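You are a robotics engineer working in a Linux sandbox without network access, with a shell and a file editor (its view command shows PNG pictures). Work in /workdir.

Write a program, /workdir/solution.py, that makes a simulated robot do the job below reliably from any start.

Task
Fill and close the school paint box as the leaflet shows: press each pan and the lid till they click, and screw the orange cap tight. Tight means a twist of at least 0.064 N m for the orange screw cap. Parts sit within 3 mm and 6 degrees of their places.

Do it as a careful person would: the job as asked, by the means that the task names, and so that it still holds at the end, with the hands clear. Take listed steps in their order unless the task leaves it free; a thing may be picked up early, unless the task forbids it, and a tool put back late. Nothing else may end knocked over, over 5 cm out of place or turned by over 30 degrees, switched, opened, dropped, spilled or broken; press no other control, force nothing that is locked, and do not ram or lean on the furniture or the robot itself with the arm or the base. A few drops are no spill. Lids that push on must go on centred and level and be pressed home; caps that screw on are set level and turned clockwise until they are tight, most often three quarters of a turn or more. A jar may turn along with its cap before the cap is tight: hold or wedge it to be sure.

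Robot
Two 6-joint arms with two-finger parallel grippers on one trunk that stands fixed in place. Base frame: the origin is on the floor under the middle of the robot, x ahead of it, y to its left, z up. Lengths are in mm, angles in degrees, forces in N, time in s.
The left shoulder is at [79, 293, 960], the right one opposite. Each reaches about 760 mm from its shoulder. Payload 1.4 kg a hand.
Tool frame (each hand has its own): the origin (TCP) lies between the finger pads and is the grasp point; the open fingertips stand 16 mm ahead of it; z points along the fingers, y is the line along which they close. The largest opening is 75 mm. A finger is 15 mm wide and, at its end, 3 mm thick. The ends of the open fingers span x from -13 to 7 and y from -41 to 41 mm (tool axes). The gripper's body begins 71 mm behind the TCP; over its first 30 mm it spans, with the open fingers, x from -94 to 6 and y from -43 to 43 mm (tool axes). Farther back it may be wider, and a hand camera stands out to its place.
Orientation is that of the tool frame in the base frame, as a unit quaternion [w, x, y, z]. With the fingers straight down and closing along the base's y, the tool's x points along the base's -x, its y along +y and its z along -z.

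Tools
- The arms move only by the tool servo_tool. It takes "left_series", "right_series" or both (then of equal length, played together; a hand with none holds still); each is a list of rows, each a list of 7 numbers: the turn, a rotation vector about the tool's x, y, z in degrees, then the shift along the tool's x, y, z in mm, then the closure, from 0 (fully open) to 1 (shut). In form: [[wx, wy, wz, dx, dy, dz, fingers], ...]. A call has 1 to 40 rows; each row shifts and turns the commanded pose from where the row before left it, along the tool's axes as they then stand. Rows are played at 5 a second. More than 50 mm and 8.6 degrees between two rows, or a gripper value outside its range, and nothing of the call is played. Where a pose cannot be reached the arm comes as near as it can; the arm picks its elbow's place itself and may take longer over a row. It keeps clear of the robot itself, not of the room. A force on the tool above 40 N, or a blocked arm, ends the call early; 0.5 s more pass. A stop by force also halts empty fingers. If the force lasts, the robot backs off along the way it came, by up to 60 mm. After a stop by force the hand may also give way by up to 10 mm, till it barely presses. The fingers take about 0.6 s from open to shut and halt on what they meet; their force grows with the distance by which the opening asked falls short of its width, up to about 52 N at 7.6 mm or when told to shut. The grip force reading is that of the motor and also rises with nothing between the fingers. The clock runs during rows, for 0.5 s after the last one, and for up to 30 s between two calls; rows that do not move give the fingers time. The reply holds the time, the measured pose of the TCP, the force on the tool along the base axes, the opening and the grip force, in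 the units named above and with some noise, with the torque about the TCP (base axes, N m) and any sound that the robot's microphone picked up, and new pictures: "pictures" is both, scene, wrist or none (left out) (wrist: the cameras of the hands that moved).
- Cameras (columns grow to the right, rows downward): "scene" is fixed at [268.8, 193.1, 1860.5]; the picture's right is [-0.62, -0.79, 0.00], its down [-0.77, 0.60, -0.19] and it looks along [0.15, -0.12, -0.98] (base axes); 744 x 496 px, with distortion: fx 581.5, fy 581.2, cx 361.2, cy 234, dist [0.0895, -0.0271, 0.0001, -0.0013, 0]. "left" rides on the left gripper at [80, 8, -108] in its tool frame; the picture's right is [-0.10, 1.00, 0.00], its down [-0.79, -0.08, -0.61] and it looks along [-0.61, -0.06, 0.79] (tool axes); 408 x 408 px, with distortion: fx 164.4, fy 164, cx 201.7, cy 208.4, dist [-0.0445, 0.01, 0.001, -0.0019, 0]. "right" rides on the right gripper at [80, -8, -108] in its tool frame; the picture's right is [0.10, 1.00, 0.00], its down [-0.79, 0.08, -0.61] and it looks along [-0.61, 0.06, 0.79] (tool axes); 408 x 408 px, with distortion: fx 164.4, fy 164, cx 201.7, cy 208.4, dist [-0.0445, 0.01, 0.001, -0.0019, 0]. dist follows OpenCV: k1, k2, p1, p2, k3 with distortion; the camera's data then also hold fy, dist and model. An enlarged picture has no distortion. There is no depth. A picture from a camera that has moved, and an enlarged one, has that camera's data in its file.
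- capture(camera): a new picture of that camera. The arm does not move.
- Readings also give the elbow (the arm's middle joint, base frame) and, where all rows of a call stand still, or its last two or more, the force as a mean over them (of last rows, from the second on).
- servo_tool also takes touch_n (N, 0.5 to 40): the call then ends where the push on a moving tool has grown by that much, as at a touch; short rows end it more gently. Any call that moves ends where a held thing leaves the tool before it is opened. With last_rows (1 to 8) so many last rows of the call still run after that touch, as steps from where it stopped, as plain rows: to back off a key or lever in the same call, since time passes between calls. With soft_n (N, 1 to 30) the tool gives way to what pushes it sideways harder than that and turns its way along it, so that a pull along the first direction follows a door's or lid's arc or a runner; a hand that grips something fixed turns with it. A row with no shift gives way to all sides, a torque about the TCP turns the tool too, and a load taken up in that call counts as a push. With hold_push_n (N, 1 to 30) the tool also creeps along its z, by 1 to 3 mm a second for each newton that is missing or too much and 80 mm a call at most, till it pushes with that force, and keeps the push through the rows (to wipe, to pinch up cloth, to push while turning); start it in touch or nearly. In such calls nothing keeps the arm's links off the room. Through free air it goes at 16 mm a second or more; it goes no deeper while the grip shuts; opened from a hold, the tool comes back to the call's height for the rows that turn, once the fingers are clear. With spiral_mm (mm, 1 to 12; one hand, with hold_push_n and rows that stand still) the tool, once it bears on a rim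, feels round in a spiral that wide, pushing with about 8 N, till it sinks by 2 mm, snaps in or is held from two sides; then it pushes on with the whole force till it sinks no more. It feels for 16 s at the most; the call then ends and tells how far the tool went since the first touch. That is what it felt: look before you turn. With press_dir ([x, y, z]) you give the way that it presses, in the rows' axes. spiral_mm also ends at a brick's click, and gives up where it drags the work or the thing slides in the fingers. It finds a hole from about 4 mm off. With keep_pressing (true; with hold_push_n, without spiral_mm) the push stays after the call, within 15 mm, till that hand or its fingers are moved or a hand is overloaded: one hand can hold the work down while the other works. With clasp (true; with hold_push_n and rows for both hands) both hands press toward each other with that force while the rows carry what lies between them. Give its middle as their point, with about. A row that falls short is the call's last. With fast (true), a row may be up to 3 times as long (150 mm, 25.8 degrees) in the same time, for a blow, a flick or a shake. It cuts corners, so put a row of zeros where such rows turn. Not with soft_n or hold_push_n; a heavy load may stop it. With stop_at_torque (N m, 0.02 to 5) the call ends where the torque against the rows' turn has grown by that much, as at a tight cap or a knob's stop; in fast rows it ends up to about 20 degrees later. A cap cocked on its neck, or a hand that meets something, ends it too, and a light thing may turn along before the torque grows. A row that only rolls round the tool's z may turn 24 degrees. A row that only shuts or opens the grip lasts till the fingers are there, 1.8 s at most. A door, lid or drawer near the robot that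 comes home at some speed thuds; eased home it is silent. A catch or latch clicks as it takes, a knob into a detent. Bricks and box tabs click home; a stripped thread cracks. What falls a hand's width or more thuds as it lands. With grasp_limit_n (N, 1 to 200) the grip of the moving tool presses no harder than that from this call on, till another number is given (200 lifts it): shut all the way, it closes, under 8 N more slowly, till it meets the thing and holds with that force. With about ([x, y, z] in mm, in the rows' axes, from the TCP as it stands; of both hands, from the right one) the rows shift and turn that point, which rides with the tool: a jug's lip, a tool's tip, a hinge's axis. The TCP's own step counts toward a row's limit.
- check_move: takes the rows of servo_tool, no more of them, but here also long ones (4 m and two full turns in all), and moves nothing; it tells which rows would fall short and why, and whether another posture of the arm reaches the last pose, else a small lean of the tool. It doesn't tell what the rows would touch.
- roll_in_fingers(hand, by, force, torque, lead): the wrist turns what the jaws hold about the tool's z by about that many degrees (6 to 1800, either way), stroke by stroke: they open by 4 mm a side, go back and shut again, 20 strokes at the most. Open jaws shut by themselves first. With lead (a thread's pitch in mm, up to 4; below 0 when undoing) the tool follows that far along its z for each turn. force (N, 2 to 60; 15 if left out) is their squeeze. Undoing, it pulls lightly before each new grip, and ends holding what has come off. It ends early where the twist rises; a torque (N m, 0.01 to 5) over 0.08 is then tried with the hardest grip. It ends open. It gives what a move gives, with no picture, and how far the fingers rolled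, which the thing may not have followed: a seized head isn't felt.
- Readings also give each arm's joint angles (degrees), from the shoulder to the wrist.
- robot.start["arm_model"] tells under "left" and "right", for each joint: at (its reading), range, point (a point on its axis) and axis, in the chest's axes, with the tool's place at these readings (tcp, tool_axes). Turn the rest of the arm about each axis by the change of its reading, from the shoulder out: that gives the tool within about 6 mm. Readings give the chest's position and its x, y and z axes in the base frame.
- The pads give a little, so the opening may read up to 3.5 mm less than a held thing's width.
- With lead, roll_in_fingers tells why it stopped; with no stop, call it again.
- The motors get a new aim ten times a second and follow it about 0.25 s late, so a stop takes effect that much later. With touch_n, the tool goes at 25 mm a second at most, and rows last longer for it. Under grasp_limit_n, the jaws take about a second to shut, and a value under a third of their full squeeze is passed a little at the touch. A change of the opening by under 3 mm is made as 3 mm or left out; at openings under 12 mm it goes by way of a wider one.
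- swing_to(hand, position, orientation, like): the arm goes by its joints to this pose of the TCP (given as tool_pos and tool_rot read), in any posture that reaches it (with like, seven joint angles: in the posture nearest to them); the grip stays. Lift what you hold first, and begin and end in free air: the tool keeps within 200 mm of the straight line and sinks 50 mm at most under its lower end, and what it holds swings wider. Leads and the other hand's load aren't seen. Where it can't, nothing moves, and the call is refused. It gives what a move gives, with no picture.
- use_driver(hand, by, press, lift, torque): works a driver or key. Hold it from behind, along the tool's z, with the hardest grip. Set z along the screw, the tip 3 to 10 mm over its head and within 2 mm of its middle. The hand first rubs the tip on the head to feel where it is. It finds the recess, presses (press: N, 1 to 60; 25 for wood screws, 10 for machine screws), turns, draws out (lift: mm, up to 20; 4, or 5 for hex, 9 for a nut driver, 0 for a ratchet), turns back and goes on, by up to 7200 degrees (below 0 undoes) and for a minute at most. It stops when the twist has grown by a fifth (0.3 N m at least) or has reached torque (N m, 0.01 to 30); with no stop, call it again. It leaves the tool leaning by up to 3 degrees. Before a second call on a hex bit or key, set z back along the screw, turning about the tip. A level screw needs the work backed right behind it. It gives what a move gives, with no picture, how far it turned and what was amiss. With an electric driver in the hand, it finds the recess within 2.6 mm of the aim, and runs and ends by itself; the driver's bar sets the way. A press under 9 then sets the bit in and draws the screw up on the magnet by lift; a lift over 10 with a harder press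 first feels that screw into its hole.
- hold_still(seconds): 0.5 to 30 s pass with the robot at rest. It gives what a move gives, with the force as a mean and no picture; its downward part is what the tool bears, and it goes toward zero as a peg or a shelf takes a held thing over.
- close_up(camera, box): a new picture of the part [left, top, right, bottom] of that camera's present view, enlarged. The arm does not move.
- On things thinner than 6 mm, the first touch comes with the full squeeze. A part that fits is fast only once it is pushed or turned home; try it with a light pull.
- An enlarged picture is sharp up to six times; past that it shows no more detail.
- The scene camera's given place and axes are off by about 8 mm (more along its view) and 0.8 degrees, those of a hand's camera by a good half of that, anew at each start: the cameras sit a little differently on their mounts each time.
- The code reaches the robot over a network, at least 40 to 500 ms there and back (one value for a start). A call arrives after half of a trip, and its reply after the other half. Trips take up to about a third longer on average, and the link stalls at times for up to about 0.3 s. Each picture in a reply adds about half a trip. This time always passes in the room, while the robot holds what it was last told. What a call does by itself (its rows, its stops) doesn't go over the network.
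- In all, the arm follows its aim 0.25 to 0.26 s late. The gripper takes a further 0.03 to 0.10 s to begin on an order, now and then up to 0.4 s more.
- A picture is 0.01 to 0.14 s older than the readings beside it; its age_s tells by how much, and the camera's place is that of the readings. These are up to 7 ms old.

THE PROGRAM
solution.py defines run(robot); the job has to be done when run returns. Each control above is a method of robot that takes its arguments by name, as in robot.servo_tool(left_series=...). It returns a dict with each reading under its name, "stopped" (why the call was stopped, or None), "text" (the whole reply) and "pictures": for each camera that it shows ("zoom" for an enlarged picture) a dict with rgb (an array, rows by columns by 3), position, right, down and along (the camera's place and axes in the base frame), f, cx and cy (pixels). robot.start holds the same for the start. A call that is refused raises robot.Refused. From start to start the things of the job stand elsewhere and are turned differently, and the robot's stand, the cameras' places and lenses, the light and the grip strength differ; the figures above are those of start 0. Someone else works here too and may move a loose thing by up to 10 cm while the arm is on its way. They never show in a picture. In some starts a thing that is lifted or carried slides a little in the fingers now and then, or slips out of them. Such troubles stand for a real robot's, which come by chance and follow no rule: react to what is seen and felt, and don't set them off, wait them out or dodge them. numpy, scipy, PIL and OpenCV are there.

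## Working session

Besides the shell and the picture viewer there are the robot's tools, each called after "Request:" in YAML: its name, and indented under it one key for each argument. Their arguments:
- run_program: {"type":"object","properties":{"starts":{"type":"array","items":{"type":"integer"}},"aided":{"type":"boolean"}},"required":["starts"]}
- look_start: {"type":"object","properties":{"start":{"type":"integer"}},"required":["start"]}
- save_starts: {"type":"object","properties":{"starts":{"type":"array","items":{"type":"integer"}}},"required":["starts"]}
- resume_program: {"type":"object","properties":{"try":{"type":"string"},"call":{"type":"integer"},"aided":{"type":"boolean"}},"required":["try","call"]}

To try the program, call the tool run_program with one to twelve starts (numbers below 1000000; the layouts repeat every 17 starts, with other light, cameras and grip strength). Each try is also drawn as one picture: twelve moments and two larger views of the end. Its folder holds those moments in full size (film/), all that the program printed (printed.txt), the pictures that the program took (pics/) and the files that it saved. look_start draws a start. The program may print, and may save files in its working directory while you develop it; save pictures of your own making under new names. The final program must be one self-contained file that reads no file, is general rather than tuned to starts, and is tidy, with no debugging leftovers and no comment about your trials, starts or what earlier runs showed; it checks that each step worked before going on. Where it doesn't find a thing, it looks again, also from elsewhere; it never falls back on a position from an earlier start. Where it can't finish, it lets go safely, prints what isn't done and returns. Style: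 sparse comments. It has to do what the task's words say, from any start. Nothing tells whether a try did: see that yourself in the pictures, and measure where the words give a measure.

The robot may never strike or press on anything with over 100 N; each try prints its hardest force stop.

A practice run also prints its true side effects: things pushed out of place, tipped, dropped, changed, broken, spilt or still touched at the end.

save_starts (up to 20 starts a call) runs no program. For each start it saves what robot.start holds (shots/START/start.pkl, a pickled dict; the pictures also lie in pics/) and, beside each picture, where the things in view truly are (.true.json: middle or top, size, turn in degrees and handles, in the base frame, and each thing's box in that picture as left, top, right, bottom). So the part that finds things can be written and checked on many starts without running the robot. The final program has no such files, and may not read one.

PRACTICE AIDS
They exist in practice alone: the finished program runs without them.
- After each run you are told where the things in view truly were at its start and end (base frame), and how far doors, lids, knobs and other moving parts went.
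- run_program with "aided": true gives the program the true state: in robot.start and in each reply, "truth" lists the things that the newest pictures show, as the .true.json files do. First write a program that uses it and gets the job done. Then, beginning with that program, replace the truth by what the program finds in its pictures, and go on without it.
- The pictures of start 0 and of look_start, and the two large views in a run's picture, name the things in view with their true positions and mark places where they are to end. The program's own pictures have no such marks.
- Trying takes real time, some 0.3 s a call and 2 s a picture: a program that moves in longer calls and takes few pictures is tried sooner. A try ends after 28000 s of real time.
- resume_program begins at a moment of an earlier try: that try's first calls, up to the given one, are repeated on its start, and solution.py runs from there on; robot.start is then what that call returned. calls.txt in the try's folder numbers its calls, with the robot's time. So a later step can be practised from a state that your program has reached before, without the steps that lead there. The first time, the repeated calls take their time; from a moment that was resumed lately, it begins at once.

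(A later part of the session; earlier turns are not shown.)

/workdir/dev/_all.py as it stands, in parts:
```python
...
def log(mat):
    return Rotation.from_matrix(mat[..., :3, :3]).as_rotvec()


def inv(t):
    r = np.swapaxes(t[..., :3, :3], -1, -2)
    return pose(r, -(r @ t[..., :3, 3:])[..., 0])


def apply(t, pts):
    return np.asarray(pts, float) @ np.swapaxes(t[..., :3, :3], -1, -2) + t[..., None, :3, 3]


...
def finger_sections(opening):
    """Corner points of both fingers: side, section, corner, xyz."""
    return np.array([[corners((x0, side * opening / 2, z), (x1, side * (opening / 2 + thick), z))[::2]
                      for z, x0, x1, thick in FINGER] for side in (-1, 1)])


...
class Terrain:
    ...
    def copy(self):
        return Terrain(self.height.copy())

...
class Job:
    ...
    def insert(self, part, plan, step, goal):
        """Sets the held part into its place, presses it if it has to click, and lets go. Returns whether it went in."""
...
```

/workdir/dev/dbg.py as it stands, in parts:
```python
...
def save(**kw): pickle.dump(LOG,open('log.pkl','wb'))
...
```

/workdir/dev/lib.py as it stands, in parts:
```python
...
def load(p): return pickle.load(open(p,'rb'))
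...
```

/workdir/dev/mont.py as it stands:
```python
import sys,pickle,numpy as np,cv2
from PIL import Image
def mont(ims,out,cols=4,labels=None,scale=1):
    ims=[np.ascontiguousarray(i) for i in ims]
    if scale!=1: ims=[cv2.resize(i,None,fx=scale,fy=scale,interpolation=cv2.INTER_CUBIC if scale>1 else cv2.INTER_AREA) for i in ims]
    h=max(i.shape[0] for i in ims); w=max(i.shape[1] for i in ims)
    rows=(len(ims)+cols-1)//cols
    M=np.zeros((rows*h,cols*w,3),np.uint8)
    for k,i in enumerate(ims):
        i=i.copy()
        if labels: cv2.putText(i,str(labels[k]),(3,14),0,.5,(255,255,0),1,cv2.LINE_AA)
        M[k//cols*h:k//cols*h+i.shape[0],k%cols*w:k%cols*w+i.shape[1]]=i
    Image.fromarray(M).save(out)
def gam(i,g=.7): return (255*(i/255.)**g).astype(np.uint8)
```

View /workdir/runs/025_start31/film.png

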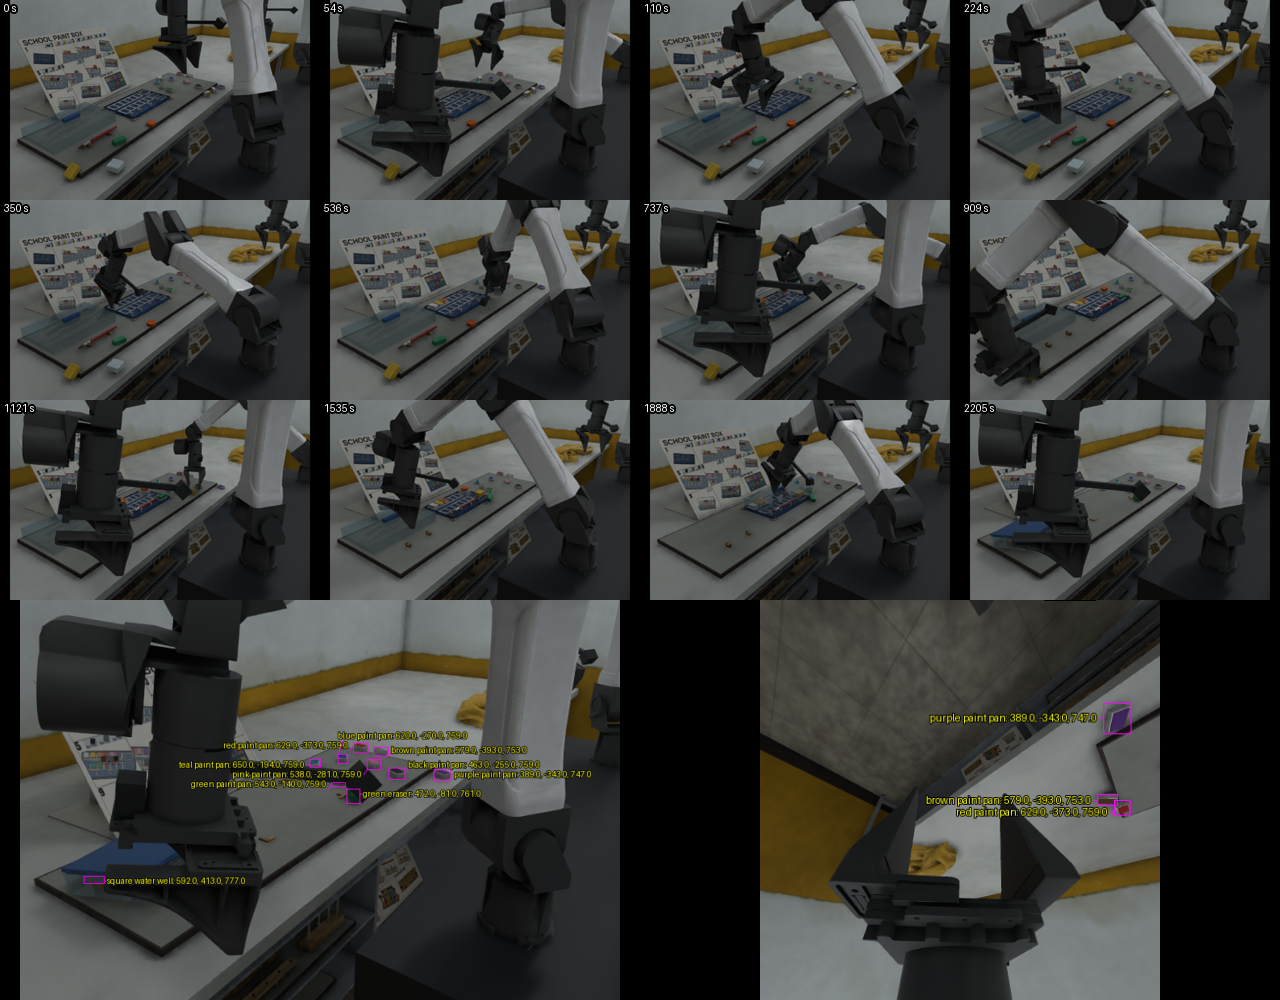

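```bash
cd /workdir && tail -12 runs/025_start31/trace.txt | cut -c1-200; tail -8 runs/025_start31/calls.txt | cut -c1-250; cat dev/v5.py; for s in 17 18 21 22 24 27 29 30 32 37; do echo "-- $s"; sed -n '/===== lid/,$p' runs/025_start$s/trace.txt | grep -c offset;  sed -n '/===== lid/,$p' runs/025_start$s/trace.txt | grep "hold\|plan\|pressed\|inserted" | awk '{printf "%s ", ($2=="hold")? $4 : $0} END{print ""}' | cut -c1-420; done
```

```text
[2184|697]   offset feel_in [ 5.9  1.4 -1.9  0.1 -1.2  0.1] F [-2.3 -1.3  9.8]
[2188|698]    slid? 0.57 224 [-1.1  0.1  0.3 -0.3 -2.3  0. ]
[2188|698]    hold offset 0.41 224 4 [-0.2 -0.   0.1  0.1 -0.1  0. ] open 59.4
[2188|699]    box l True 0.81 618 [-1.7  0.   0.3  0.   0.4 -0.1]
[2188|699]   offset feel_in [ 3.6  1.3 -1.1  0.2 -0.7  0.2] F [-2.8  1.2 13.5]
[2193|699] **   !! left ['follow', 'dip', 'feel_in'] ['heard: snap', 'stops so far: 3, the hardest at 50 N']
[2193|700]    slid? 0.6 168 [-0.1  0.1 -0.3 -0.1  0.2  0. ]
[2193|700]    hold offset 0.58 167 4 [-0.1 -0.  -0.   0.  -0.1 -0. ] open 59.6
[2193|701]    box l False 0.72 633 [-5.5 -2.   1.  -0.   2.1 -0.7]
[2193|701]   offset feel_in [-1.9  2.1  1.6  0.   0.2  1.1] F [-7.4  1.7 22.1]
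[2193|701]   let_go 70.0 [-7.4  1.7 22.1] [24. 55. 52.] at [-4.9 -1.4 58.4] yaw -1 w 59.6
[2200|701]  inserted lid True [0. 0. 0. 0. 0. 0.]
1589 2193.0 s close_up
1590 2193.4 s close_up
1591 2194.9 s servo_tool
1592 2196.1 s servo_tool
1593 2197.2 s servo_tool
1594 2198.2 s servo_tool
1595 2199.5 s servo_tool
1596 2204.7 s servo_tool
from lib import *
L=load(glob.glob('runs/'+sys.argv[1])[0]+'/log.pkl'); idx=[]
for a in sys.argv[2:]:
    idx+=list(range(*map(int,a.split(':')))) if ':' in a else [int(a)]
ims=[]
for i in idx:
    l=L[i]; im=gam(cv2.imdecode(l['jpg'],1)[...,::-1].copy())
    for u in l.get('uv',[]):
        if abs(u).max()<2000: cv2.circle(im,tuple((u*16).round().astype(int).tolist()),12,(255,0,0),-1,cv2.LINE_AA,4)
    ims.append(im)
mont(ims,'pics/a.png',min(4,len(ims)),[f"{i} {L[i]['tag']} {L[i].get('share') or 0:.2f}" for i in idx])
-- 17
14
[2093|547] plan left at [ 41.4 282.3  19.7] w 60.0 tilt 22 cost 1.2 g [-5.2  0.  37.2] 0.56 0.44 0.43 0.44 0.47 0.49 0.46 0.46 0.51 [2158|569]   pressed clicks 4 [ 0.5  0.7 20.8] [-9. 15. -2.] [2165|569]  inserted lid True [0. 0. 0. 0. 0. 0.] 
-- 18
14
[1846|463] plan left at [ 41.9 282.1  19.9] w 60.0 tilt 15 cost 0.4 g [-3.5  0.  37.7] 0.72 0.58 0.56 0.56 0.55 0.57 0.55 0.56 0.5 [1911|483]   pressed clicks 4 [-1.2  0.3 15.7] [ -2. -23.   3.] [1918|483]  inserted lid True [0. 0. 0. 0. 0. 0.] 
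-- 21
8
[2017|459] plan left at [ 92.2 356.1  15.9] w 12.0 tilt 12 cost 0.7 g [ 0.   3.5 37.7] 0.88 0.72 0.75 0.71 0.72 0.75 [2072|473]   pressed clicks 2 [-1.5  0.9 15.3] [-21.  -9.   2.] [2081|473]  inserted lid True [0. 0. 0. 0. 0. 0.] 
-- 22
8
[1854|579] plan left at [ 42.8 282.1  19.3] w 60.0 tilt 7 cost 0.1 g [-1.8  0.  38.1] 0.55 0.49 0.57 0.46 0.44 0.44 [1895|594]   pressed clicks 4 [-1.2 -0.4 16.6] [  6. -26.   2.] [1901|594]  inserted lid True [0. 0. 0. 0. 0. 0.] 
-- 24
120
[1478|445] plan left at [ 80.4 365.3  17.9] w 12.0 tilt 28 cost 2.7 g [ 0.   6.8 36.4] 0.68 0.1 0.19 0.17 0.23 0.22 0.18 0.2 0.17 0.16 0.14 0.14 0.16 0.15 0.18 0.16 0.29 0.29 0.29 0.3 0.3 0.3 0.25 0.28 0.28 0.31 0.36 0.27 0.35 0.36 0.28 0.25 0.25 0.33 0.37 0.36 0.35 0.34 0.3 0.35 0.35 0.32 0.3 0.37 0.3 0.33 0.35 0.33 0.35 0.35 0.32 0.4 0.37 0.35 0.32 0.25 0.27 0.42 0.55 0.46 0.41 0.39 0.43 0.41 0.36 0.39 0.4 0.41 [18
-- 27
22
[1202|340] plan left at [ 59.2 391.2  17.4] w 60.0 tilt 35 cost 3.0 g [-7.   0.  36.3] 0.59 0.35 0.4 0.38 0.38 0.38 0.37 0.38 0.37 0.39 0.4 0.41 0.38 [1283|370]   pressed clicks 3 [-0.6 -0.7 14.7] [37. 11. 17.] [1289|370]  inserted lid True [0. 0. 0. 0. 0. 0.] 
-- 29
212
[2058|623] plan left at [ 65.8 375.3  17.6] w 60.0 tilt 34 cost 3.0 g [-7.   0.  36.3] 0.69 0.43 0.49 0.48 0.48 0.49 0.53 0.54 0.53 0.51 0.59 0.58 0.59 0.45 0.52 0.48 0.48 0.42 0.46 0.51 0.48 0.49 0.46 0.49 0.54 0.44 0.42 0.48 0.43 0.41 0.44 0.54 0.56 0.71 0.73 0.73 0.72 0.45 0.48 0.48 0.48 0.48 0.56 0.49 0.48 0.49 0.59 0.56 0.46 0.52 0.4 0.49 0.45 0.55 0.48 0.54 0.43 0.44 0.51 0.49 0.45 0.45 0.42 0.43 0.43 0.44 0.42
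-- 30
0
[1107|357] plan left at [ 40.8 282.4  18.6] w 60.0 tilt 37 cost 2.8 g [-7.   0.  36.3] 
-- 32
14
[1388|444] plan left at [ 44.3 279.1  19.3] w 60.0 tilt 8 cost 0.2 g [-1.8  0.  38.1] 0.65 0.66 0.63 0.45 0.46 0.49 0.5 0.55 0.68 [1443|466]   pressed clicks 2 [ 1.8 -0.8 19.7] [45. 17.  1.] [1448|466]  inserted lid True [0. 0. 0. 0. 0. 0.] 
-- 37
36
[1991|546] plan left at [ 54.9 303.   19.2] w 60.0 tilt 37 cost 3.0 g [-7.   0.  36.3] 0.74 0.48 0.46 0.47 0.48 0.48 0.49 0.55 0.57 0.51 0.56 0.59 0.45 0.47 0.46 0.48 0.5 0.47 0.57 0.49 0.5 [2110|589]   pressed clicks 3 [ 3.3 -2.6  0.8] [ 1. 29.  6.] [2116|589]  inserted lid True [0. 0. 0. 0. 0. 0.] 
```

```bash
cd /workdir && python dev/v5.py 025_start31 510 511 512 515 523 699 700 701
```

```text
(no output)
```

View /workdir/pics/a.png

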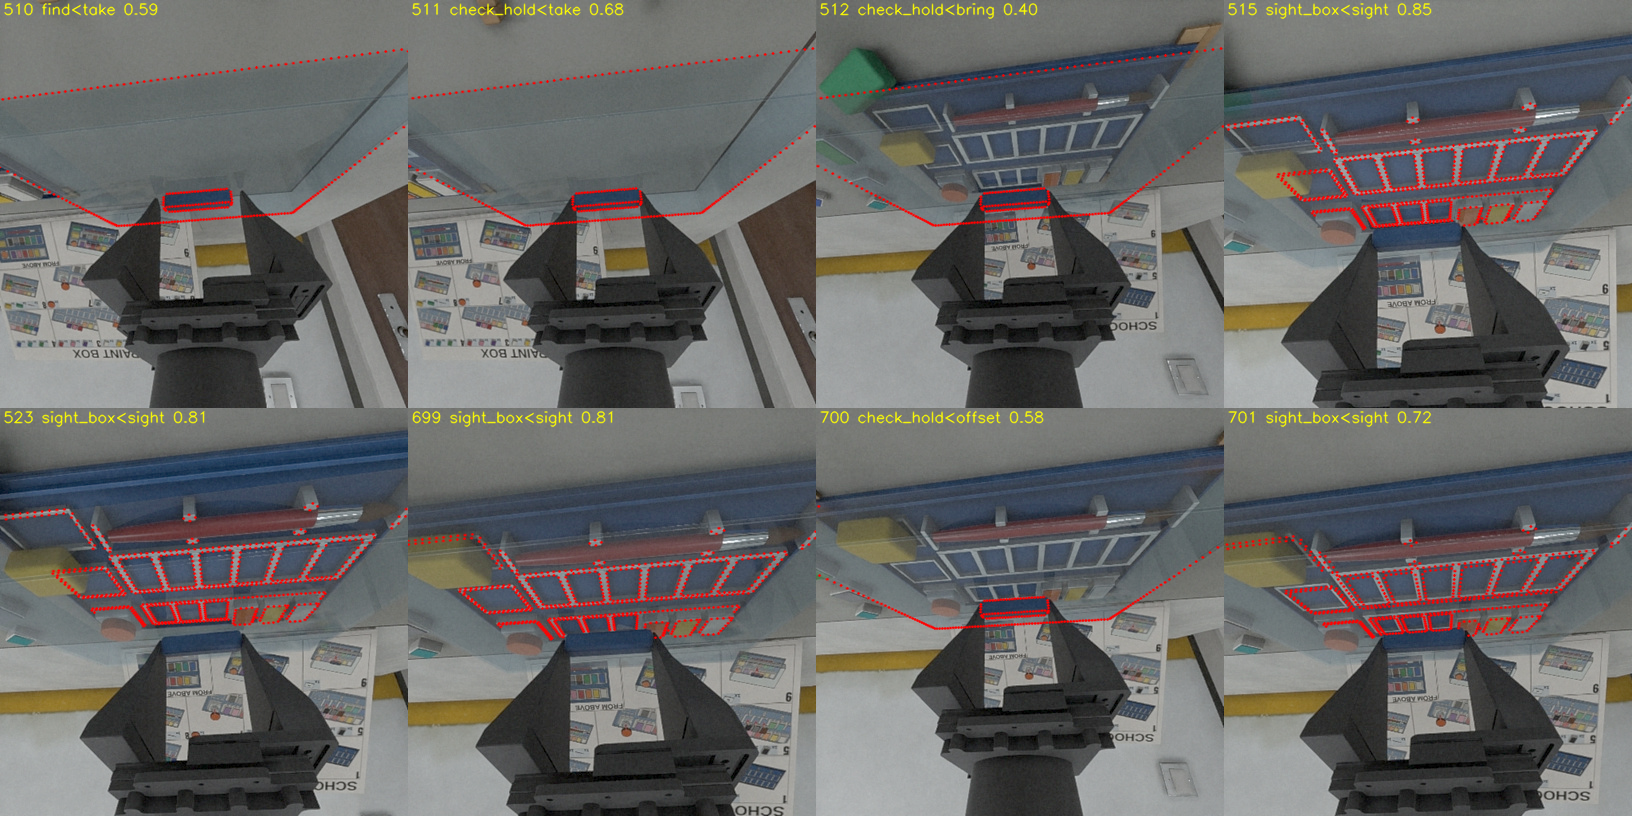

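```bash
cd /workdir && cat > solution.py <<'E'
import numpy as np
from PIL import Image
def run(robot):
    s=robot.start
    print(s['left_tool_pos'],s['left_tool_rot'],s['left_gripper_width'],s['left_wrist_force'])
    a=robot.capture(camera='left')['pictures']['left']['rgb']
    b=robot.close_up(camera='scene',box=[200,80,520,400])['pictures']['zoom']['rgb']
    b=np.array(Image.fromarray(b).resize((408,408)))
    Image.fromarray(np.hstack([a,b])).save('two.png')
E
```

```text
(no output)
```

Request:
resume_program:
  try: "025_start31"
  call: 1595

```text
start 31: the program ran to its end; ended at 2200 s after 2 calls; force stops 1, the hardest at 50 N; side effects: paint lid is still touched; picture: runs/026_start31/film.png
truly, at the start (base frame, mm): paint brush middle [500.0, 320.0, 764.0], turned -90.0 degrees; yellow dabber middle [442.0, 462.0, 758.0], turned -90.0 degrees; green eraser middle [442.0, 295.0, 759.0], turned -106.0 degrees; square water well middle [373.0, 383.0, 752.0], turned 103.0 degrees; white paint pan middle [671.0, -247.0, 759.0], turned -131.0 degrees; yellow paint pan middle [401.0, -217.0, 751.0], turned 169.0 degrees; orange paint pan middle [396.0, -275.0, 751.0], turned -139.0 degrees; red paint pan middle [628.0, -373.0, 759.0], turned 90.0 degrees; pink paint pan middle [537.0, -281.0, 759.0], turned 58.0 degrees; purple paint pan middle [389.0, -343.0, 747.0], turned 70.0 degrees; blue paint pan middle [619.0, -270.0, 759.0], turned 34.0 degrees; teal paint pan middle [649.0, -194.0, 759.0], turned -152.0 degrees; green paint pan middle [542.0, -139.0, 759.0], turned 92.0 degrees; brown paint pan middle [580.0, -386.0, 754.0], turned 161.0 degrees; grey paint pan middle [593.0, -156.0, 759.0], turned -169.0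 degrees; black paint pan middle [462.0, -255.0, 759.0], turned -118.0 degrees
truly, at the end (base frame, mm): paint brush middle [524.0, 67.0, 768.0], turned -90.0 degrees; yellow dabber middle [524.0, -49.0, 768.0], turned -91.0 degrees; green eraser middle [472.0, -81.0, 761.0], turned -39.0 degrees; square water well middle [616.0, -49.0, 768.0], turned -180.0 degrees; white paint pan middle [619.0, 135.0, 764.0], turned -90.0 degrees; yellow paint pan middle [619.0, 107.0, 764.0], turned 89.0 degrees; orange paint pan middle [619.0, 79.0, 764.0], turned 90.0 degrees; red paint pan middle [629.0, -373.0, 759.0], turned 90.0 degrees; pink paint pan middle [538.0, -281.0, 759.0], turned 58.0 degrees; purple paint pan middle [389.0, -343.0, 747.0], turned 70.0 degrees; blue paint pan middle [620.0, -270.0, 759.0], turned 34.0 degrees; teal paint pan middle [650.0, -194.0, 759.0], turned -152.0 degrees; green paint pan middle [543.0, -140.0, 759.0], turned 91.0 degrees; brown paint pan middle [579.0, -393.0, 753.0], turned 163.0 degrees; grey paint pan middle [594.0, -156.0, 759.0], turned -170.0 degrees; black paint pan middle [463.0, -255.0, 759.0], turned -118.0 degrees
[571.2, 15.0, 820.9] [0.349, 0.077, 0.934, -0.017] 74.8 [-8.0, 6.7, 19.5]
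```

```bash
cd /workdir; ls runs/026_start31 runs/026_start31/*/ | head -30
```

```text
runs/026_start31:
calls.txt
film
film.png
pics
printed.txt
solution.py
two.png

runs/026_start31/film/:
00_0s.png
01_54s.png
02_126s.png
03_202s.png
04_314s.png
05_482s.png
06_737s.png
07_909s.png
08_1121s.png
09_1384s.png
10_1793s.png
11_2200s.png

runs/026_start31/pics/:
1667_left.json
1667_left.png
1668_zoom.json
1668_zoom.png
```

View /workdir/runs/026_start31/two.png

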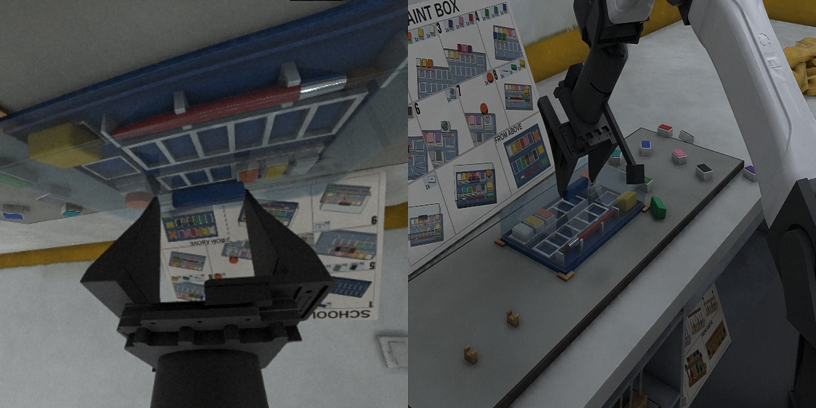

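```bash
cd /workdir && sed -n '/===== lid/,$p' runs/025_start30/trace.txt | cut -c1-170 | head -12; echo; sed -n '/===== lid/,$p' runs/025_start29/trace.txt | grep -v "slid?\|  box l\|  hold" | cut -c1-130 | head -24; for s in 29 30 31 37; do echo "-- $s"; grep -B4 -A3 "on something outside" runs/025_start$s/trace.txt | grep -v "slid?\|  box \|  hold" | cut -c1-150 | head -12; done
```

```text
[1107|357] ===== lid cpu 118
[1107|357] plan left at [ 40.8 282.4  18.6] w 60.0 tilt 37 cost 2.8 g [-7.   0.  36.3]
[1115|358]    track find<take 0.54 238 [ 0.3  1.  -0.1 -0.1  0.2  0. ] open 75.0
[1115|359]    track find<take 0.55 238 [ 0.3  1.  -0.2 -0.1  0.2  0.2] open 75.0
[1119|360]    track find<take 0.52 237 [ 0.4  0.6 -0.3  0.  -0.  -0.1] open 75.0
[1122|361]    track find<take 0.53 229 [ 1.3  0.2 -0.5  0.2 -0.1 -0.4] open 75.0
[1124|362]    track find<take 0.49 228 [ 0.5  0.3  0.3 -0.1 -0.1  0.4] open 75.0
[1124|362] ** SETBACK lid the part is not where it was take transfer fit_in
[1126|362]  look_again lid [ 40.8 282.4  18.6]
[1126|362]  scan 1 ['eraser', 'lid']
[1130|363]    box l True 0.93 133 [ 1.3  1.  -0.2  0.1 -0.1  0.1]
[1141|368]   identify [-74.2 242.4   5. ] None

[2058|623] ===== lid cpu 272
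[2058|623] plan left at [ 65.8 375.3  17.6] w 60.0 tilt 34 cost 3.0 g [-7.   0.  36.3]
[2068|624]    track find<take 0.79 275 [ 2.7 -0.  -0.8 -0.3 -0.2 -0.3] open 75.0
[2072|625]    track find<take 0.74 249 [-0.  -1.  -0.  -0.   0.2 -0.1] open 75.0
[2075|626]    track find<take 0.71 217 [-0.   0.9  0.4  0.   0.1  0.1] open 75.0
[2078|627]    track find<take 0.73 217 [-0.7  1.5  0.6  0.   0.1  0.2] open 75.0
[2082|628]  taken 59.5 paint []
[2082|628]  bring insert [ 0.  0. 52.] tilt 38 up [0. 0. 1.]
[2090|632]   offset line_up [ 4.9 -1.2  3.1  0.  -0.6  0.5] F [-2.2  1.1  0.9]
[2094|634]   offset line_up [ 1.4 -1.6  2.3 -0.1 -0.2 -0.3] F [-2.4  1.8  0.2]
[2098|636]   offset line_up [ 1.4 -1.1  2.9 -0.1 -0.3 -0.1] F [ 0.1 -0.1 -1.2]
[2101|638]   offset line_up [ 0.2 -0.6  1.5 -0.2 -0.4  0.1] F [ 0.  -0.5 -1.4]
[2107|640]   offset feel_in [-0.8 -0.5 -5.8 -0.1 -0.   0.3] F [0.8 0.3 3.5]
[2112|642]   offset feel_in [-0.8 -0.4 -5.6 -0.  -0.2  0.2] F [ 0.1 -0.3  3.5]
[2116|644]   offset feel_in [-0.4 -0.  -5.3 -0.  -0.5 -0. ] F [-1.   0.4  2.8]
[2121|646]   offset feel_in [-0.3  0.1 -5.1  0.  -0.7 -0.1] F [-0.2 -1.6  3.2]
[2126|648]   offset feel_in [-0.6  0.2 -4.9 -0.  -1.   0.1] F [-1.8  0.7  2.2]
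[2130|650]   offset feel_in [-1.   0.1 -4.9 -0.1 -1.1 -0. ] F [0.2 0.  2.9]
[2135|652]   offset feel_in [-0.8  0.1 -4.8  0.  -1.2 -0. ] F [-1.2 -0.6  3.7]
[2140|655]   offset line_up [-1.1 -2.2  2.   0.1 -0.3 -0.3] F [ 0.9  0.1 -0.2]
[2144|657]   offset line_up [ 0.4 -2.   2.7  0.  -0.3 -0.2] F [ 2.  -1.   0.2]
[2147|659]   offset line_up [ 0.9 -1.1  2.1 -0.   0.1  0.1] F [ 1.2  0.2 -1.6]
[2151|661]   offset line_up [ 0.3  0.1 -1.1  0.   0.2  0.2] F [-0.3 -0.1 -1. ]
[2154|663]   offset feel_in [-1.2  0.2 -6.8  0.   0.7 -0.2] F [ 0.4 -0.3  2.4]
-- 29
[424|125]   offset line_up [ 1.2  0.8  1.3  0.  -0.1  0.1] F [1.5 0.1 0.3]
[430|127]   offset feel_in [-0.5  0.3 -1.1 -0.1  0.2 -0.1] F [-0.9  0.6  0.7]
[436|127] **   !! left ['follow', 'press', 'insert'] ['stops so far: 1', 'stopped in row 3 (left hand): the arm was blocked (hand on something outside
[436|127]   pressed clicks 2 [0.7 0.2 0.6] [-1. -7. -1.]
--
[449|136]   offset line_up [ 1.   0.1  3.1 -0.  -0.  -0. ] F [ 3.7 -2.6 -1.7]
[454|138]   offset feel_in [-0.5  0.3 -1.2  0.1  0.4 -0.1] F [-3.2  0.8  1.6]
[460|138] **   !! left ['follow', 'press', 'insert'] ['stops so far: 2', 'stopped in row 3 (left hand): the arm was blocked (hand on something outside
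[460|138]   pressed clicks 2 [1.1 0.1 1.8] [-5. -7.  1.]
--
[473|147]   offset line_up [ 1.2 -0.3  2.7  0.  -0.2  0.1] F [ 1.2 -0.1 -0.6]
[479|149]   offset feel_in [-0.7  0.2 -1.1  0.1  0.1  0.1] F [ 0.4 -0.8  2.2]
-- 30
[348|114]   offset line_up [ 0.5  0.3 -1.9 -0.2  0.2  0.4] F [0.7 0.5 0.2]
[350|116]   offset feel_in [-1.5 -0.  -0.9 -0.2  0.5  0.2] F [-0.3  0.2  0.3]
[357|116] **   !! right ['follow', 'press', 'insert'] ['stops so far: 3', 'stopped in row 3 (right hand): the arm was blocked (hand on something outsi
[357|116]   pressed clicks 2 [3.6 2.  0.2] [ 4. -6. -5.]
--
[370|125]   offset line_up [ 0.5 -0.   0.  -0.2 -0.1  0. ] F [-0.2  0.   1. ]
[373|127]   offset feel_in [-1.7 -0.4 -0.9 -0.3  0.3  0.1] F [-2.6 -0.5  1.1]
[379|127] **   !! right ['follow', 'press', 'insert'] ['stops so far: 4', 'stopped in row 3 (right hand): the arm was blocked (hand on something outsi
[379|127]   pressed clicks 2 [4.6 2.8 0. ] [ 4. -5. -4.]
--
[392|136]   offset line_up [ 0.4 -0.2 -0.1 -0.2 -0.  -0.1] F [-0.4 -0.8 -0.1]
[394|138]   offset feel_in [-1.2  0.1 -0.8 -0.1  0.2 -0. ] F [-1.5 -1.   1.4]
-- 31
[317|89]   offset line_up [-0.2 -0.5  1.  -0.  -0.4 -0. ] F [-1.6 -0.2 -0.8]
[320|91]   offset feel_in [-1.6  0.1 -0.5 -0.1 -0.2  0. ] F [ 2.4 -1.4  2.5]
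[328|91] **   !! left ['follow', 'press', 'insert'] ['stops so far: 1', 'stopped in row 3 (left hand): the arm was blocked (hand on something outside)
[328|91]   pressed clicks 0 [-8.7  3.1 -0.5] [-1. -2.  3.]
-- 37
[451|111]   offset line_up [ 0.1  0.2  0.5 -0.2 -0.1 -0.1] F [-1.4 -0.5  0.8]
[454|113]   offset feel_in [-1.8  0.1 -0.9 -0.2  0.2  0.1] F [-2.3 -0.4  2.1]
[460|113] **   !! left ['follow', 'press', 'insert'] ['stops so far: 2', 'stopped in row 3 (left hand): the arm was blocked (hand on something outside
[460|113]   pressed clicks 1 [ 1.1 -2.   0.3] [-2. -1.  1.]
--
[476|122]   offset line_up [-1.2  0.2 -0.7  0.3  0.2 -0.1] F [-0.4  0.   0.2]
[482|124]   offset feel_in [-1.8  0.1 -1.   0.2  0.4 -0.1] F [0.6 0.2 3. ]
[488|124] **   !! left ['follow', 'press', 'insert'] ['stops so far: 3', 'stopped in row 3 (left hand): the arm was blocked (hand on something outside
[488|124]   pressed clicks 1 [ 2.1 -0.7 -0.3] [ 0. -7.  3.]
--
[504|133]   offset line_up [-0.3 -0.5 -1.1 -0.1  0.  -0.2] F [ 0.6 -0.3  1.6]
[508|135]   offset feel_in [-1.6  0.2 -1.  -0.   0.2 -0.2] F [-0.8  1.2 -0.2]
```

```bash
cd /workdir && for s in 29 30 37 31 17 27 18 22; do echo "-- $s"; awk '/===== water/{exit} /=====|bring insert|pressed|plan /{print}' runs/025_start$s/trace.txt | grep -v "=====" | awk '/plan /{p=$0} /bring insert/{b=$0} /pressed/{sub(/.*w /,"w ",p); sub(/.*tilt/,"tilt",b); sub(/up.*/,"",b); print $1,$4,p,"|",b}' | cut -c1-110; done; python dev/v5.py 025_start29 126 127 137 138 639 640 651 652
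```

```text
-- 29
[308|89] 1 w 22.0 tilt 24 cost 4.7 g [ 0.   4.4 17. ] | tilt 22 
[389|111] 2 w 22.0 tilt 30 cost 5.6 g [ 0.   5.8 16.4] | tilt 30 
[436|127] 2 w 22.0 tilt 29 cost 6.0 g [ 0.   5.8 16.4] | tilt 30 
[460|138] 2 w 22.0 tilt 29 cost 6.0 g [ 0.   5.8 16.4] | tilt 30 
[486|149] 2 w 22.0 tilt 29 cost 6.0 g [ 0.   5.8 16.4] | tilt 30 
[535|165] 3 w 22.0 tilt 30 cost 5.6 g [ 0.   5.8 16.4] | tilt 30 
-- 30
[273|86] 0 w 22.0 tilt 45 cost 8.0 g [ 0.   8.1 14.5] | tilt 45 
[287|93] 1 w 22.0 tilt 45 cost 8.0 g [ 0.   8.1 14.5] | tilt 45 
[322|106] 2 w 22.0 tilt 38 cost 7.7 g [ 0.   7.  15.5] | tilt 39 
[357|116] 2 w 22.0 tilt 38 cost 8.6 g [ 0.   7.  15.5] | tilt 37 
[379|127] 2 w 22.0 tilt 38 cost 8.6 g [ 0.   7.  15.5] | tilt 37 
[400|138] 2 w 22.0 tilt 38 cost 8.6 g [ 0.   7.  15.5] | tilt 37 
[462|158] 1 w 22.0 tilt 37 cost 6.9 g [ 0.   7.  15.5] | tilt 38 
-- 37
[362|94] 1 w 22.0 tilt 38 cost 6.1 g [ 0.   7.  15.5] | tilt 36 
[460|113] 1 w 22.0 tilt 38 cost 7.0 g [ 0.   7.  15.5] | tilt 37 
[488|124] 1 w 22.0 tilt 38 cost 7.0 g [ 0.   7.  15.5] | tilt 37 
[514|135] 1 w 22.0 tilt 38 cost 7.0 g [ 0.   7.  15.5] | tilt 37 
[573|150] 2 w 22.0 tilt 38 cost 7.0 g [ 0.   7.  15.5] | tilt 37 
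[633|167] 0 w 22.0 tilt 45 cost 9.2 g [ 0.   8.1 14.5] | tilt 44 
[660|178] 1 w 22.0 tilt 45 cost 9.2 g [ 0.   8.1 14.5] | tilt 44 
-- 31
[328|91] 0 w 22.0 tilt 23 cost 4.4 g [ 0.   4.4 17. ] | tilt 22 
[350|102] 1 w 22.0 tilt 23 cost 4.4 g [ 0.   4.4 17. ] | tilt 22 
[466|127] 2 w 22.0 tilt 30 cost 5.6 g [ 0.   5.8 16.4] | tilt 30 
[507|140] 3 w 22.0 tilt 31 cost 5.7 g [ 0.   5.8 16.4] | tilt 30 
-- 17
[308|82] 1 w 22.0 tilt 23 cost 4.2 g [ 0.   4.4 17. ] | tilt 24 
[371|101] 2 w 22.0 tilt 38 cost 7.3 g [ 0.   7.  15.5] | tilt 38 
[467|125] 3 w 22.0 tilt 30 cost 5.5 g [ 0.   5.8 16.4] | tilt 29 
-- 27
[304|87] 1 w 22.0 tilt 15 cost 3.0 g [ 0.   3.  17.5] | tilt 15 
[411|112] 2 w 32.0 tilt 8 cost 2.8 g [ 1.5  0.  17.8] | tilt 7 
-- 18
[370|91] 1 w 32.0 tilt 0 cost 2.6 g [-0.   0.  16.4] | tilt 1 
[421|105] 2 w 32.0 tilt 15 cost 3.5 g [-3.   0.  17.5] | tilt 15 
[532|129] 3 w 32.0 tilt 7 cost 3.8 g [ 1.5  0.  17.8] | tilt 7 
-- 22
[285|86] 1 w 32.0 tilt 0 cost 2.2 g [-0.   0.  16.4] | tilt 1 
[354|103] 2 w 32.0 tilt 0 cost 2.2 g [-0.   0.  16.4] | tilt 0 
[398|120] 3 w 22.0 tilt 30 cost 5.6 g [ 0.   5.8 16.4] | tilt 30 
```

View /workdir/pics/a.png

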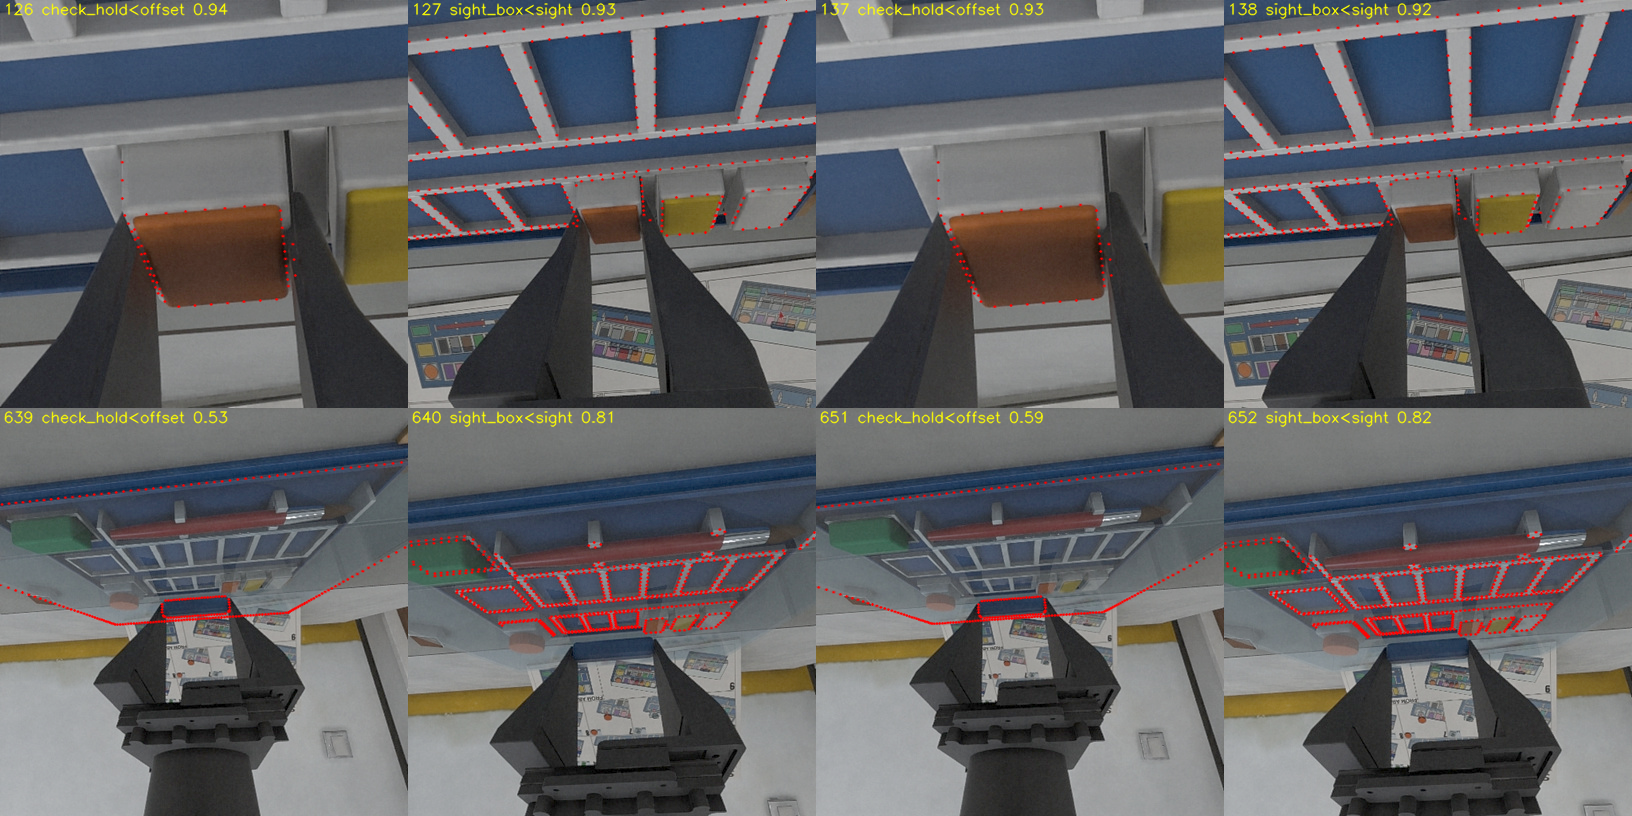

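```bash
cd /workdir && for s in 29 30 37 31; do echo "-- $s"; grep -A3 "on something outside" runs/025_start$s/trace.txt | grep  "hold\|slid" | cut -c1-150 | head -4; done; python - <<'E'
import sys; sys.path.insert(0,'dev')
from lib import *
np.set_printoptions(precision=1,suppress=True,linewidth=200)
for s in (29,30,37,31,17,27):
    L=load(f'runs/025_start{s}/log.pkl')
    for i,l in enumerate(L):
        if 'part' in l and 'pan' in l['step'] and abs(l['part'][2,3]-12.5)<2.2:
            T=l['vtool']; w=l['opening']
            tips=apply(T,finger_sections(w)[:,:2].reshape(-1,3))
            print(s,i,l['step'],'z',l['part'][2,3].round(1),'tip',tips[:8,2].min().round(1),tips[8:,2].min().round(1),'w',w,'tcp in pan',inv(l['hold'])[:3,3])
E
```

```text
-- 29
[437|128]    hold insert 0.76 34 4 [-0. -0.  0.  0.  0. -0.] open 21.0
[440|129]    slid? 0.79 34 [-0.2  0.   0.2 -0.   0.3 -0.1]
[462|139]    hold insert 0.75 34 4 [-0.  0.  0.  0.  0. -0.] open 21.0
[464|140]    hold offset 0.89 34 4 [-0.  0.  0.  0.  0. -0.] open 21.0
-- 30
[358|117]    hold insert 0.81 28 4 [-0. -0.  0. -0. -0.  0.] open 20.8
[360|118]    slid? 0.81 28 [-0.1  0.2  0.   0.2  0.4  0.3]
[380|128]    hold insert 0.71 28 4 [-0.1 -0.   0.1 -0.   0.1  0. ] open 20.8
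[382|129]    hold offset 0.73 28 4 [-0.   0.   0.   0.   0.   0.1] open 20.8
-- 37
[462|114]    hold insert 0.89 35 4 [ 0.  0. -0. -0.  0.  0.] open 20.9
[465|115]    slid? 0.76 36 [-0.1  0.  -0.1 -0.1  1.  -0. ]
[490|125]    slid? 0.76 36 [-0.1  0.  -0.1 -0.1  1.2 -0. ]
[490|125]    hold insert 0.75 35 4 [ 0.   0.   0.  -0.   0.1 -0. ] open 20.9
-- 31
[330|92]    slid? 0.76 30 [-0.1 -0.  -0.1  0.   0.7 -0.1]
[330|92]    hold insert 0.69 31 4 [ 0. -0. -0. -0.  0. -0.] open 20.9
29 89 white pan z 13.5 tip 12.3 12.4 w 21.0 tcp in pan [ 0.1  5.3 15.5]
29 111 yellow pan z 13.9 tip 14.8 14.6 w 20.8 tcp in pan [ 0.2  5.4 17.2]
29 127 orange pan z 13.6 tip 11.3 11.3 w 21.0 tcp in pan [ 0.2  4.6 14. ]
29 138 orange pan z 13.7 tip 11.3 11.3 w 21.0 tcp in pan [ 0.2  4.6 14. ]
29 149 orange pan z 13.6 tip 11.2 11.2 w 21.0 tcp in pan [ 0.2  4.6 14. ]
29 165 orange pan z 13.3 tip 13.3 13.2 w 21.0 tcp in pan [ 0.2  6.5 16.4]
30 93 white pan z 13.8 tip 14.0 14.2 w 20.8 tcp in pan [ 0.1  8.7 15. ]
30 106 yellow pan z 14.3 tip 13.9 14.1 w 20.8 tcp in pan [ 0.1  6.  15.3]
30 116 orange pan z 13.4 tip 11.6 11.7 w 20.8 tcp in pan [ 0.1  6.5 14.1]
30 127 orange pan z 13.4 tip 11.5 11.7 w 20.8 tcp in pan [-0.1  6.4 14.1]
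30 138 orange pan z 13.3 tip 11.6 11.6 w 20.8 tcp in pan [-0.1  6.5 14.1]
30 158 orange pan z 13.8 tip 12.1 11.9 w 20.8 tcp in pan [ 0.1  8.  14. ]
37 94 white pan z 14.1 tip 15.9 15.8 w 20.7 tcp in pan [-0.1  6.6 17.7]
37 113 yellow pan z 13.4 tip 11.8 11.8 w 20.9 tcp in pan [-0.   8.9 14.2]
37 124 yellow pan z 13.5 tip 12.0 11.7 w 20.9 tcp in pan [-0.1  8.9 14.2]
37 135 yellow pan z 13.5 tip 12.0 11.8 w 20.9 tcp in pan [-0.1  9.  14.2]
37 150 yellow pan z 14.0 tip 12.8 12.7 w 20.9 tcp in pan [-0.2  8.1 14.5]
37 167 orange pan z 13.3 tip 15.2 15.4 w 20.7 tcp in pan [-0.2  6.5 16.9]
37 178 orange pan z 13.3 tip 15.2 15.4 w 20.7 tcp in pan [ 0.1  7.  16.8]
31 91 white pan z 13.0 tip 12.3 12.4 w 20.9 tcp in pan [ 0.1  5.7 16. ]
31 102 white pan z 13.1 tip 12.4 12.3 w 20.9 tcp in pan [ 0.1  5.6 16. ]
31 127 yellow pan z 14.1 tip 13.7 13.7 w 20.9 tcp in pan [-0.1  6.  16. ]
31 140 orange pan z 13.8 tip 20.0 19.7 w 20.7 tcp in pan [ 0.3  3.9 22.4]
17 101 yellow pan z 13.9 tip 12.1 12.1 w 20.9 tcp in pan [-0.1  7.6 13.9]
17 125 orange pan z 13.2 tip 12.0 11.8 w 20.9 tcp in pan [-0.1  6.2 15.2]
27 87 white pan z 13.8 tip 14.2 14.3 w 20.9 tcp in pan [-0.1  2.5 17.2]
27 112 yellow pan z 14.4 tip 18.4 18.1 w 30.9 tcp in pan [ 1.9  0.  20.3]
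```

```bash
cd /workdir && python - <<'E'
import sys; sys.path.insert(0,'dev')
from lib import *
L=load('runs/025_start29/log.pkl')
for t in L[640]['truth']:
    if 'pan' not in t['name']: print({k:v for k,v in t.items() if k in('name','middle','turn','turned','size')})
print([k for k in L[640]['truth'][0]])
E
grep "\*\*" runs/025_start29/trace.txt | cut -c1-140 | sed -n 7,30p; python dev/v5.py 025_start29 640 652 && python - <<'E'
import sys; sys.path.insert(0,'dev')
from lib import *
ims=[]
for s,i in ((29,640),(22,594),(32,466),(27,370)):
    L=load(f'runs/025_start{s}/log.pkl')
    ims.append(cv2.resize(gam(cv2.imdecode(L[i]['jpg'],1)[...,::-1].copy())[:260],None,fx=2,fy=2,interpolation=cv2.INTER_CUBIC))
cv2.imwrite('pics/a.png',np.vstack([np.hstack(ims[:2]),np.hstack(ims[2:])])[...,::-1])
E
```

```text
{'name': 'paint brush', 'size': [152.0, 9.0, 9.0]}
{'name': 'yellow dabber', 'size': [36.0, 26.0, 18.0]}
{'name': 'green eraser', 'size': [40.0, 18.0, 15.0]}
{'name': 'square water well', 'size': [34.0, 34.0, 25.0]}
['name', 'centre', 'size', 'yaw', 'tilt', 'foot_top_z']
[743|214] ** SETBACK cap stopped in row 2 (left hand): the force on the tool passed i follow settle tighten
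[1071|317] ** FAILED cap not found: cap
[1246|386] ** SETBACK eraser the fingers missed the part transfer fit_in carry_out
[1628|497] ** FAILED eraser not found: cap, eraser
[1648|501] ** SETBACK dabber the fingers missed the part transfer fit_in carry_out
[2058|623] ** FAILED dabber not found: cap, eraser
[2235|698] **   !! left ['follow', 'slide', 'insert'] ['left hand out of reach, approached as far as the arm can: row 2 (row 2: joint 4 at i
[2235|698] ** SETBACK lid out of reach follow slide insert
[2236|698] **   !! left ['follow', 'slide', 'recover'] ['left hand out of reach, approached as far as the arm can: row 1 (row 1: joint 4 at 
[2390|768] **   !! left ['follow', 'slide', 'insert'] ['left hand out of reach, approached as far as the arm can: row 2 (row 2: joint 4 at i
[2390|768] ** SETBACK lid out of reach follow slide insert
[2391|768] **   !! left ['follow', 'slide', 'recover'] ['left hand out of reach, approached as far as the arm can: row 1 (row 1: joint 4 at 
[2532|832] **   !! left ['follow', 'dip', 'feel_in'] ['left hand out of reach, approached as far as the arm can: row 8 (row 8: joint 4 at it
[2532|832] ** SETBACK lid out of reach follow dip feel_in
[2534|832] **   !! left ['follow', 'slide', 'recover'] ['left hand out of reach, approached as far as the arm can: row 2 (row 2: joint 4 at 
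[2588|854] **   !! left ['follow', 'press', 'insert'] ['heard: snap', 'stops so far: 4, the hardest at 45 N']
```

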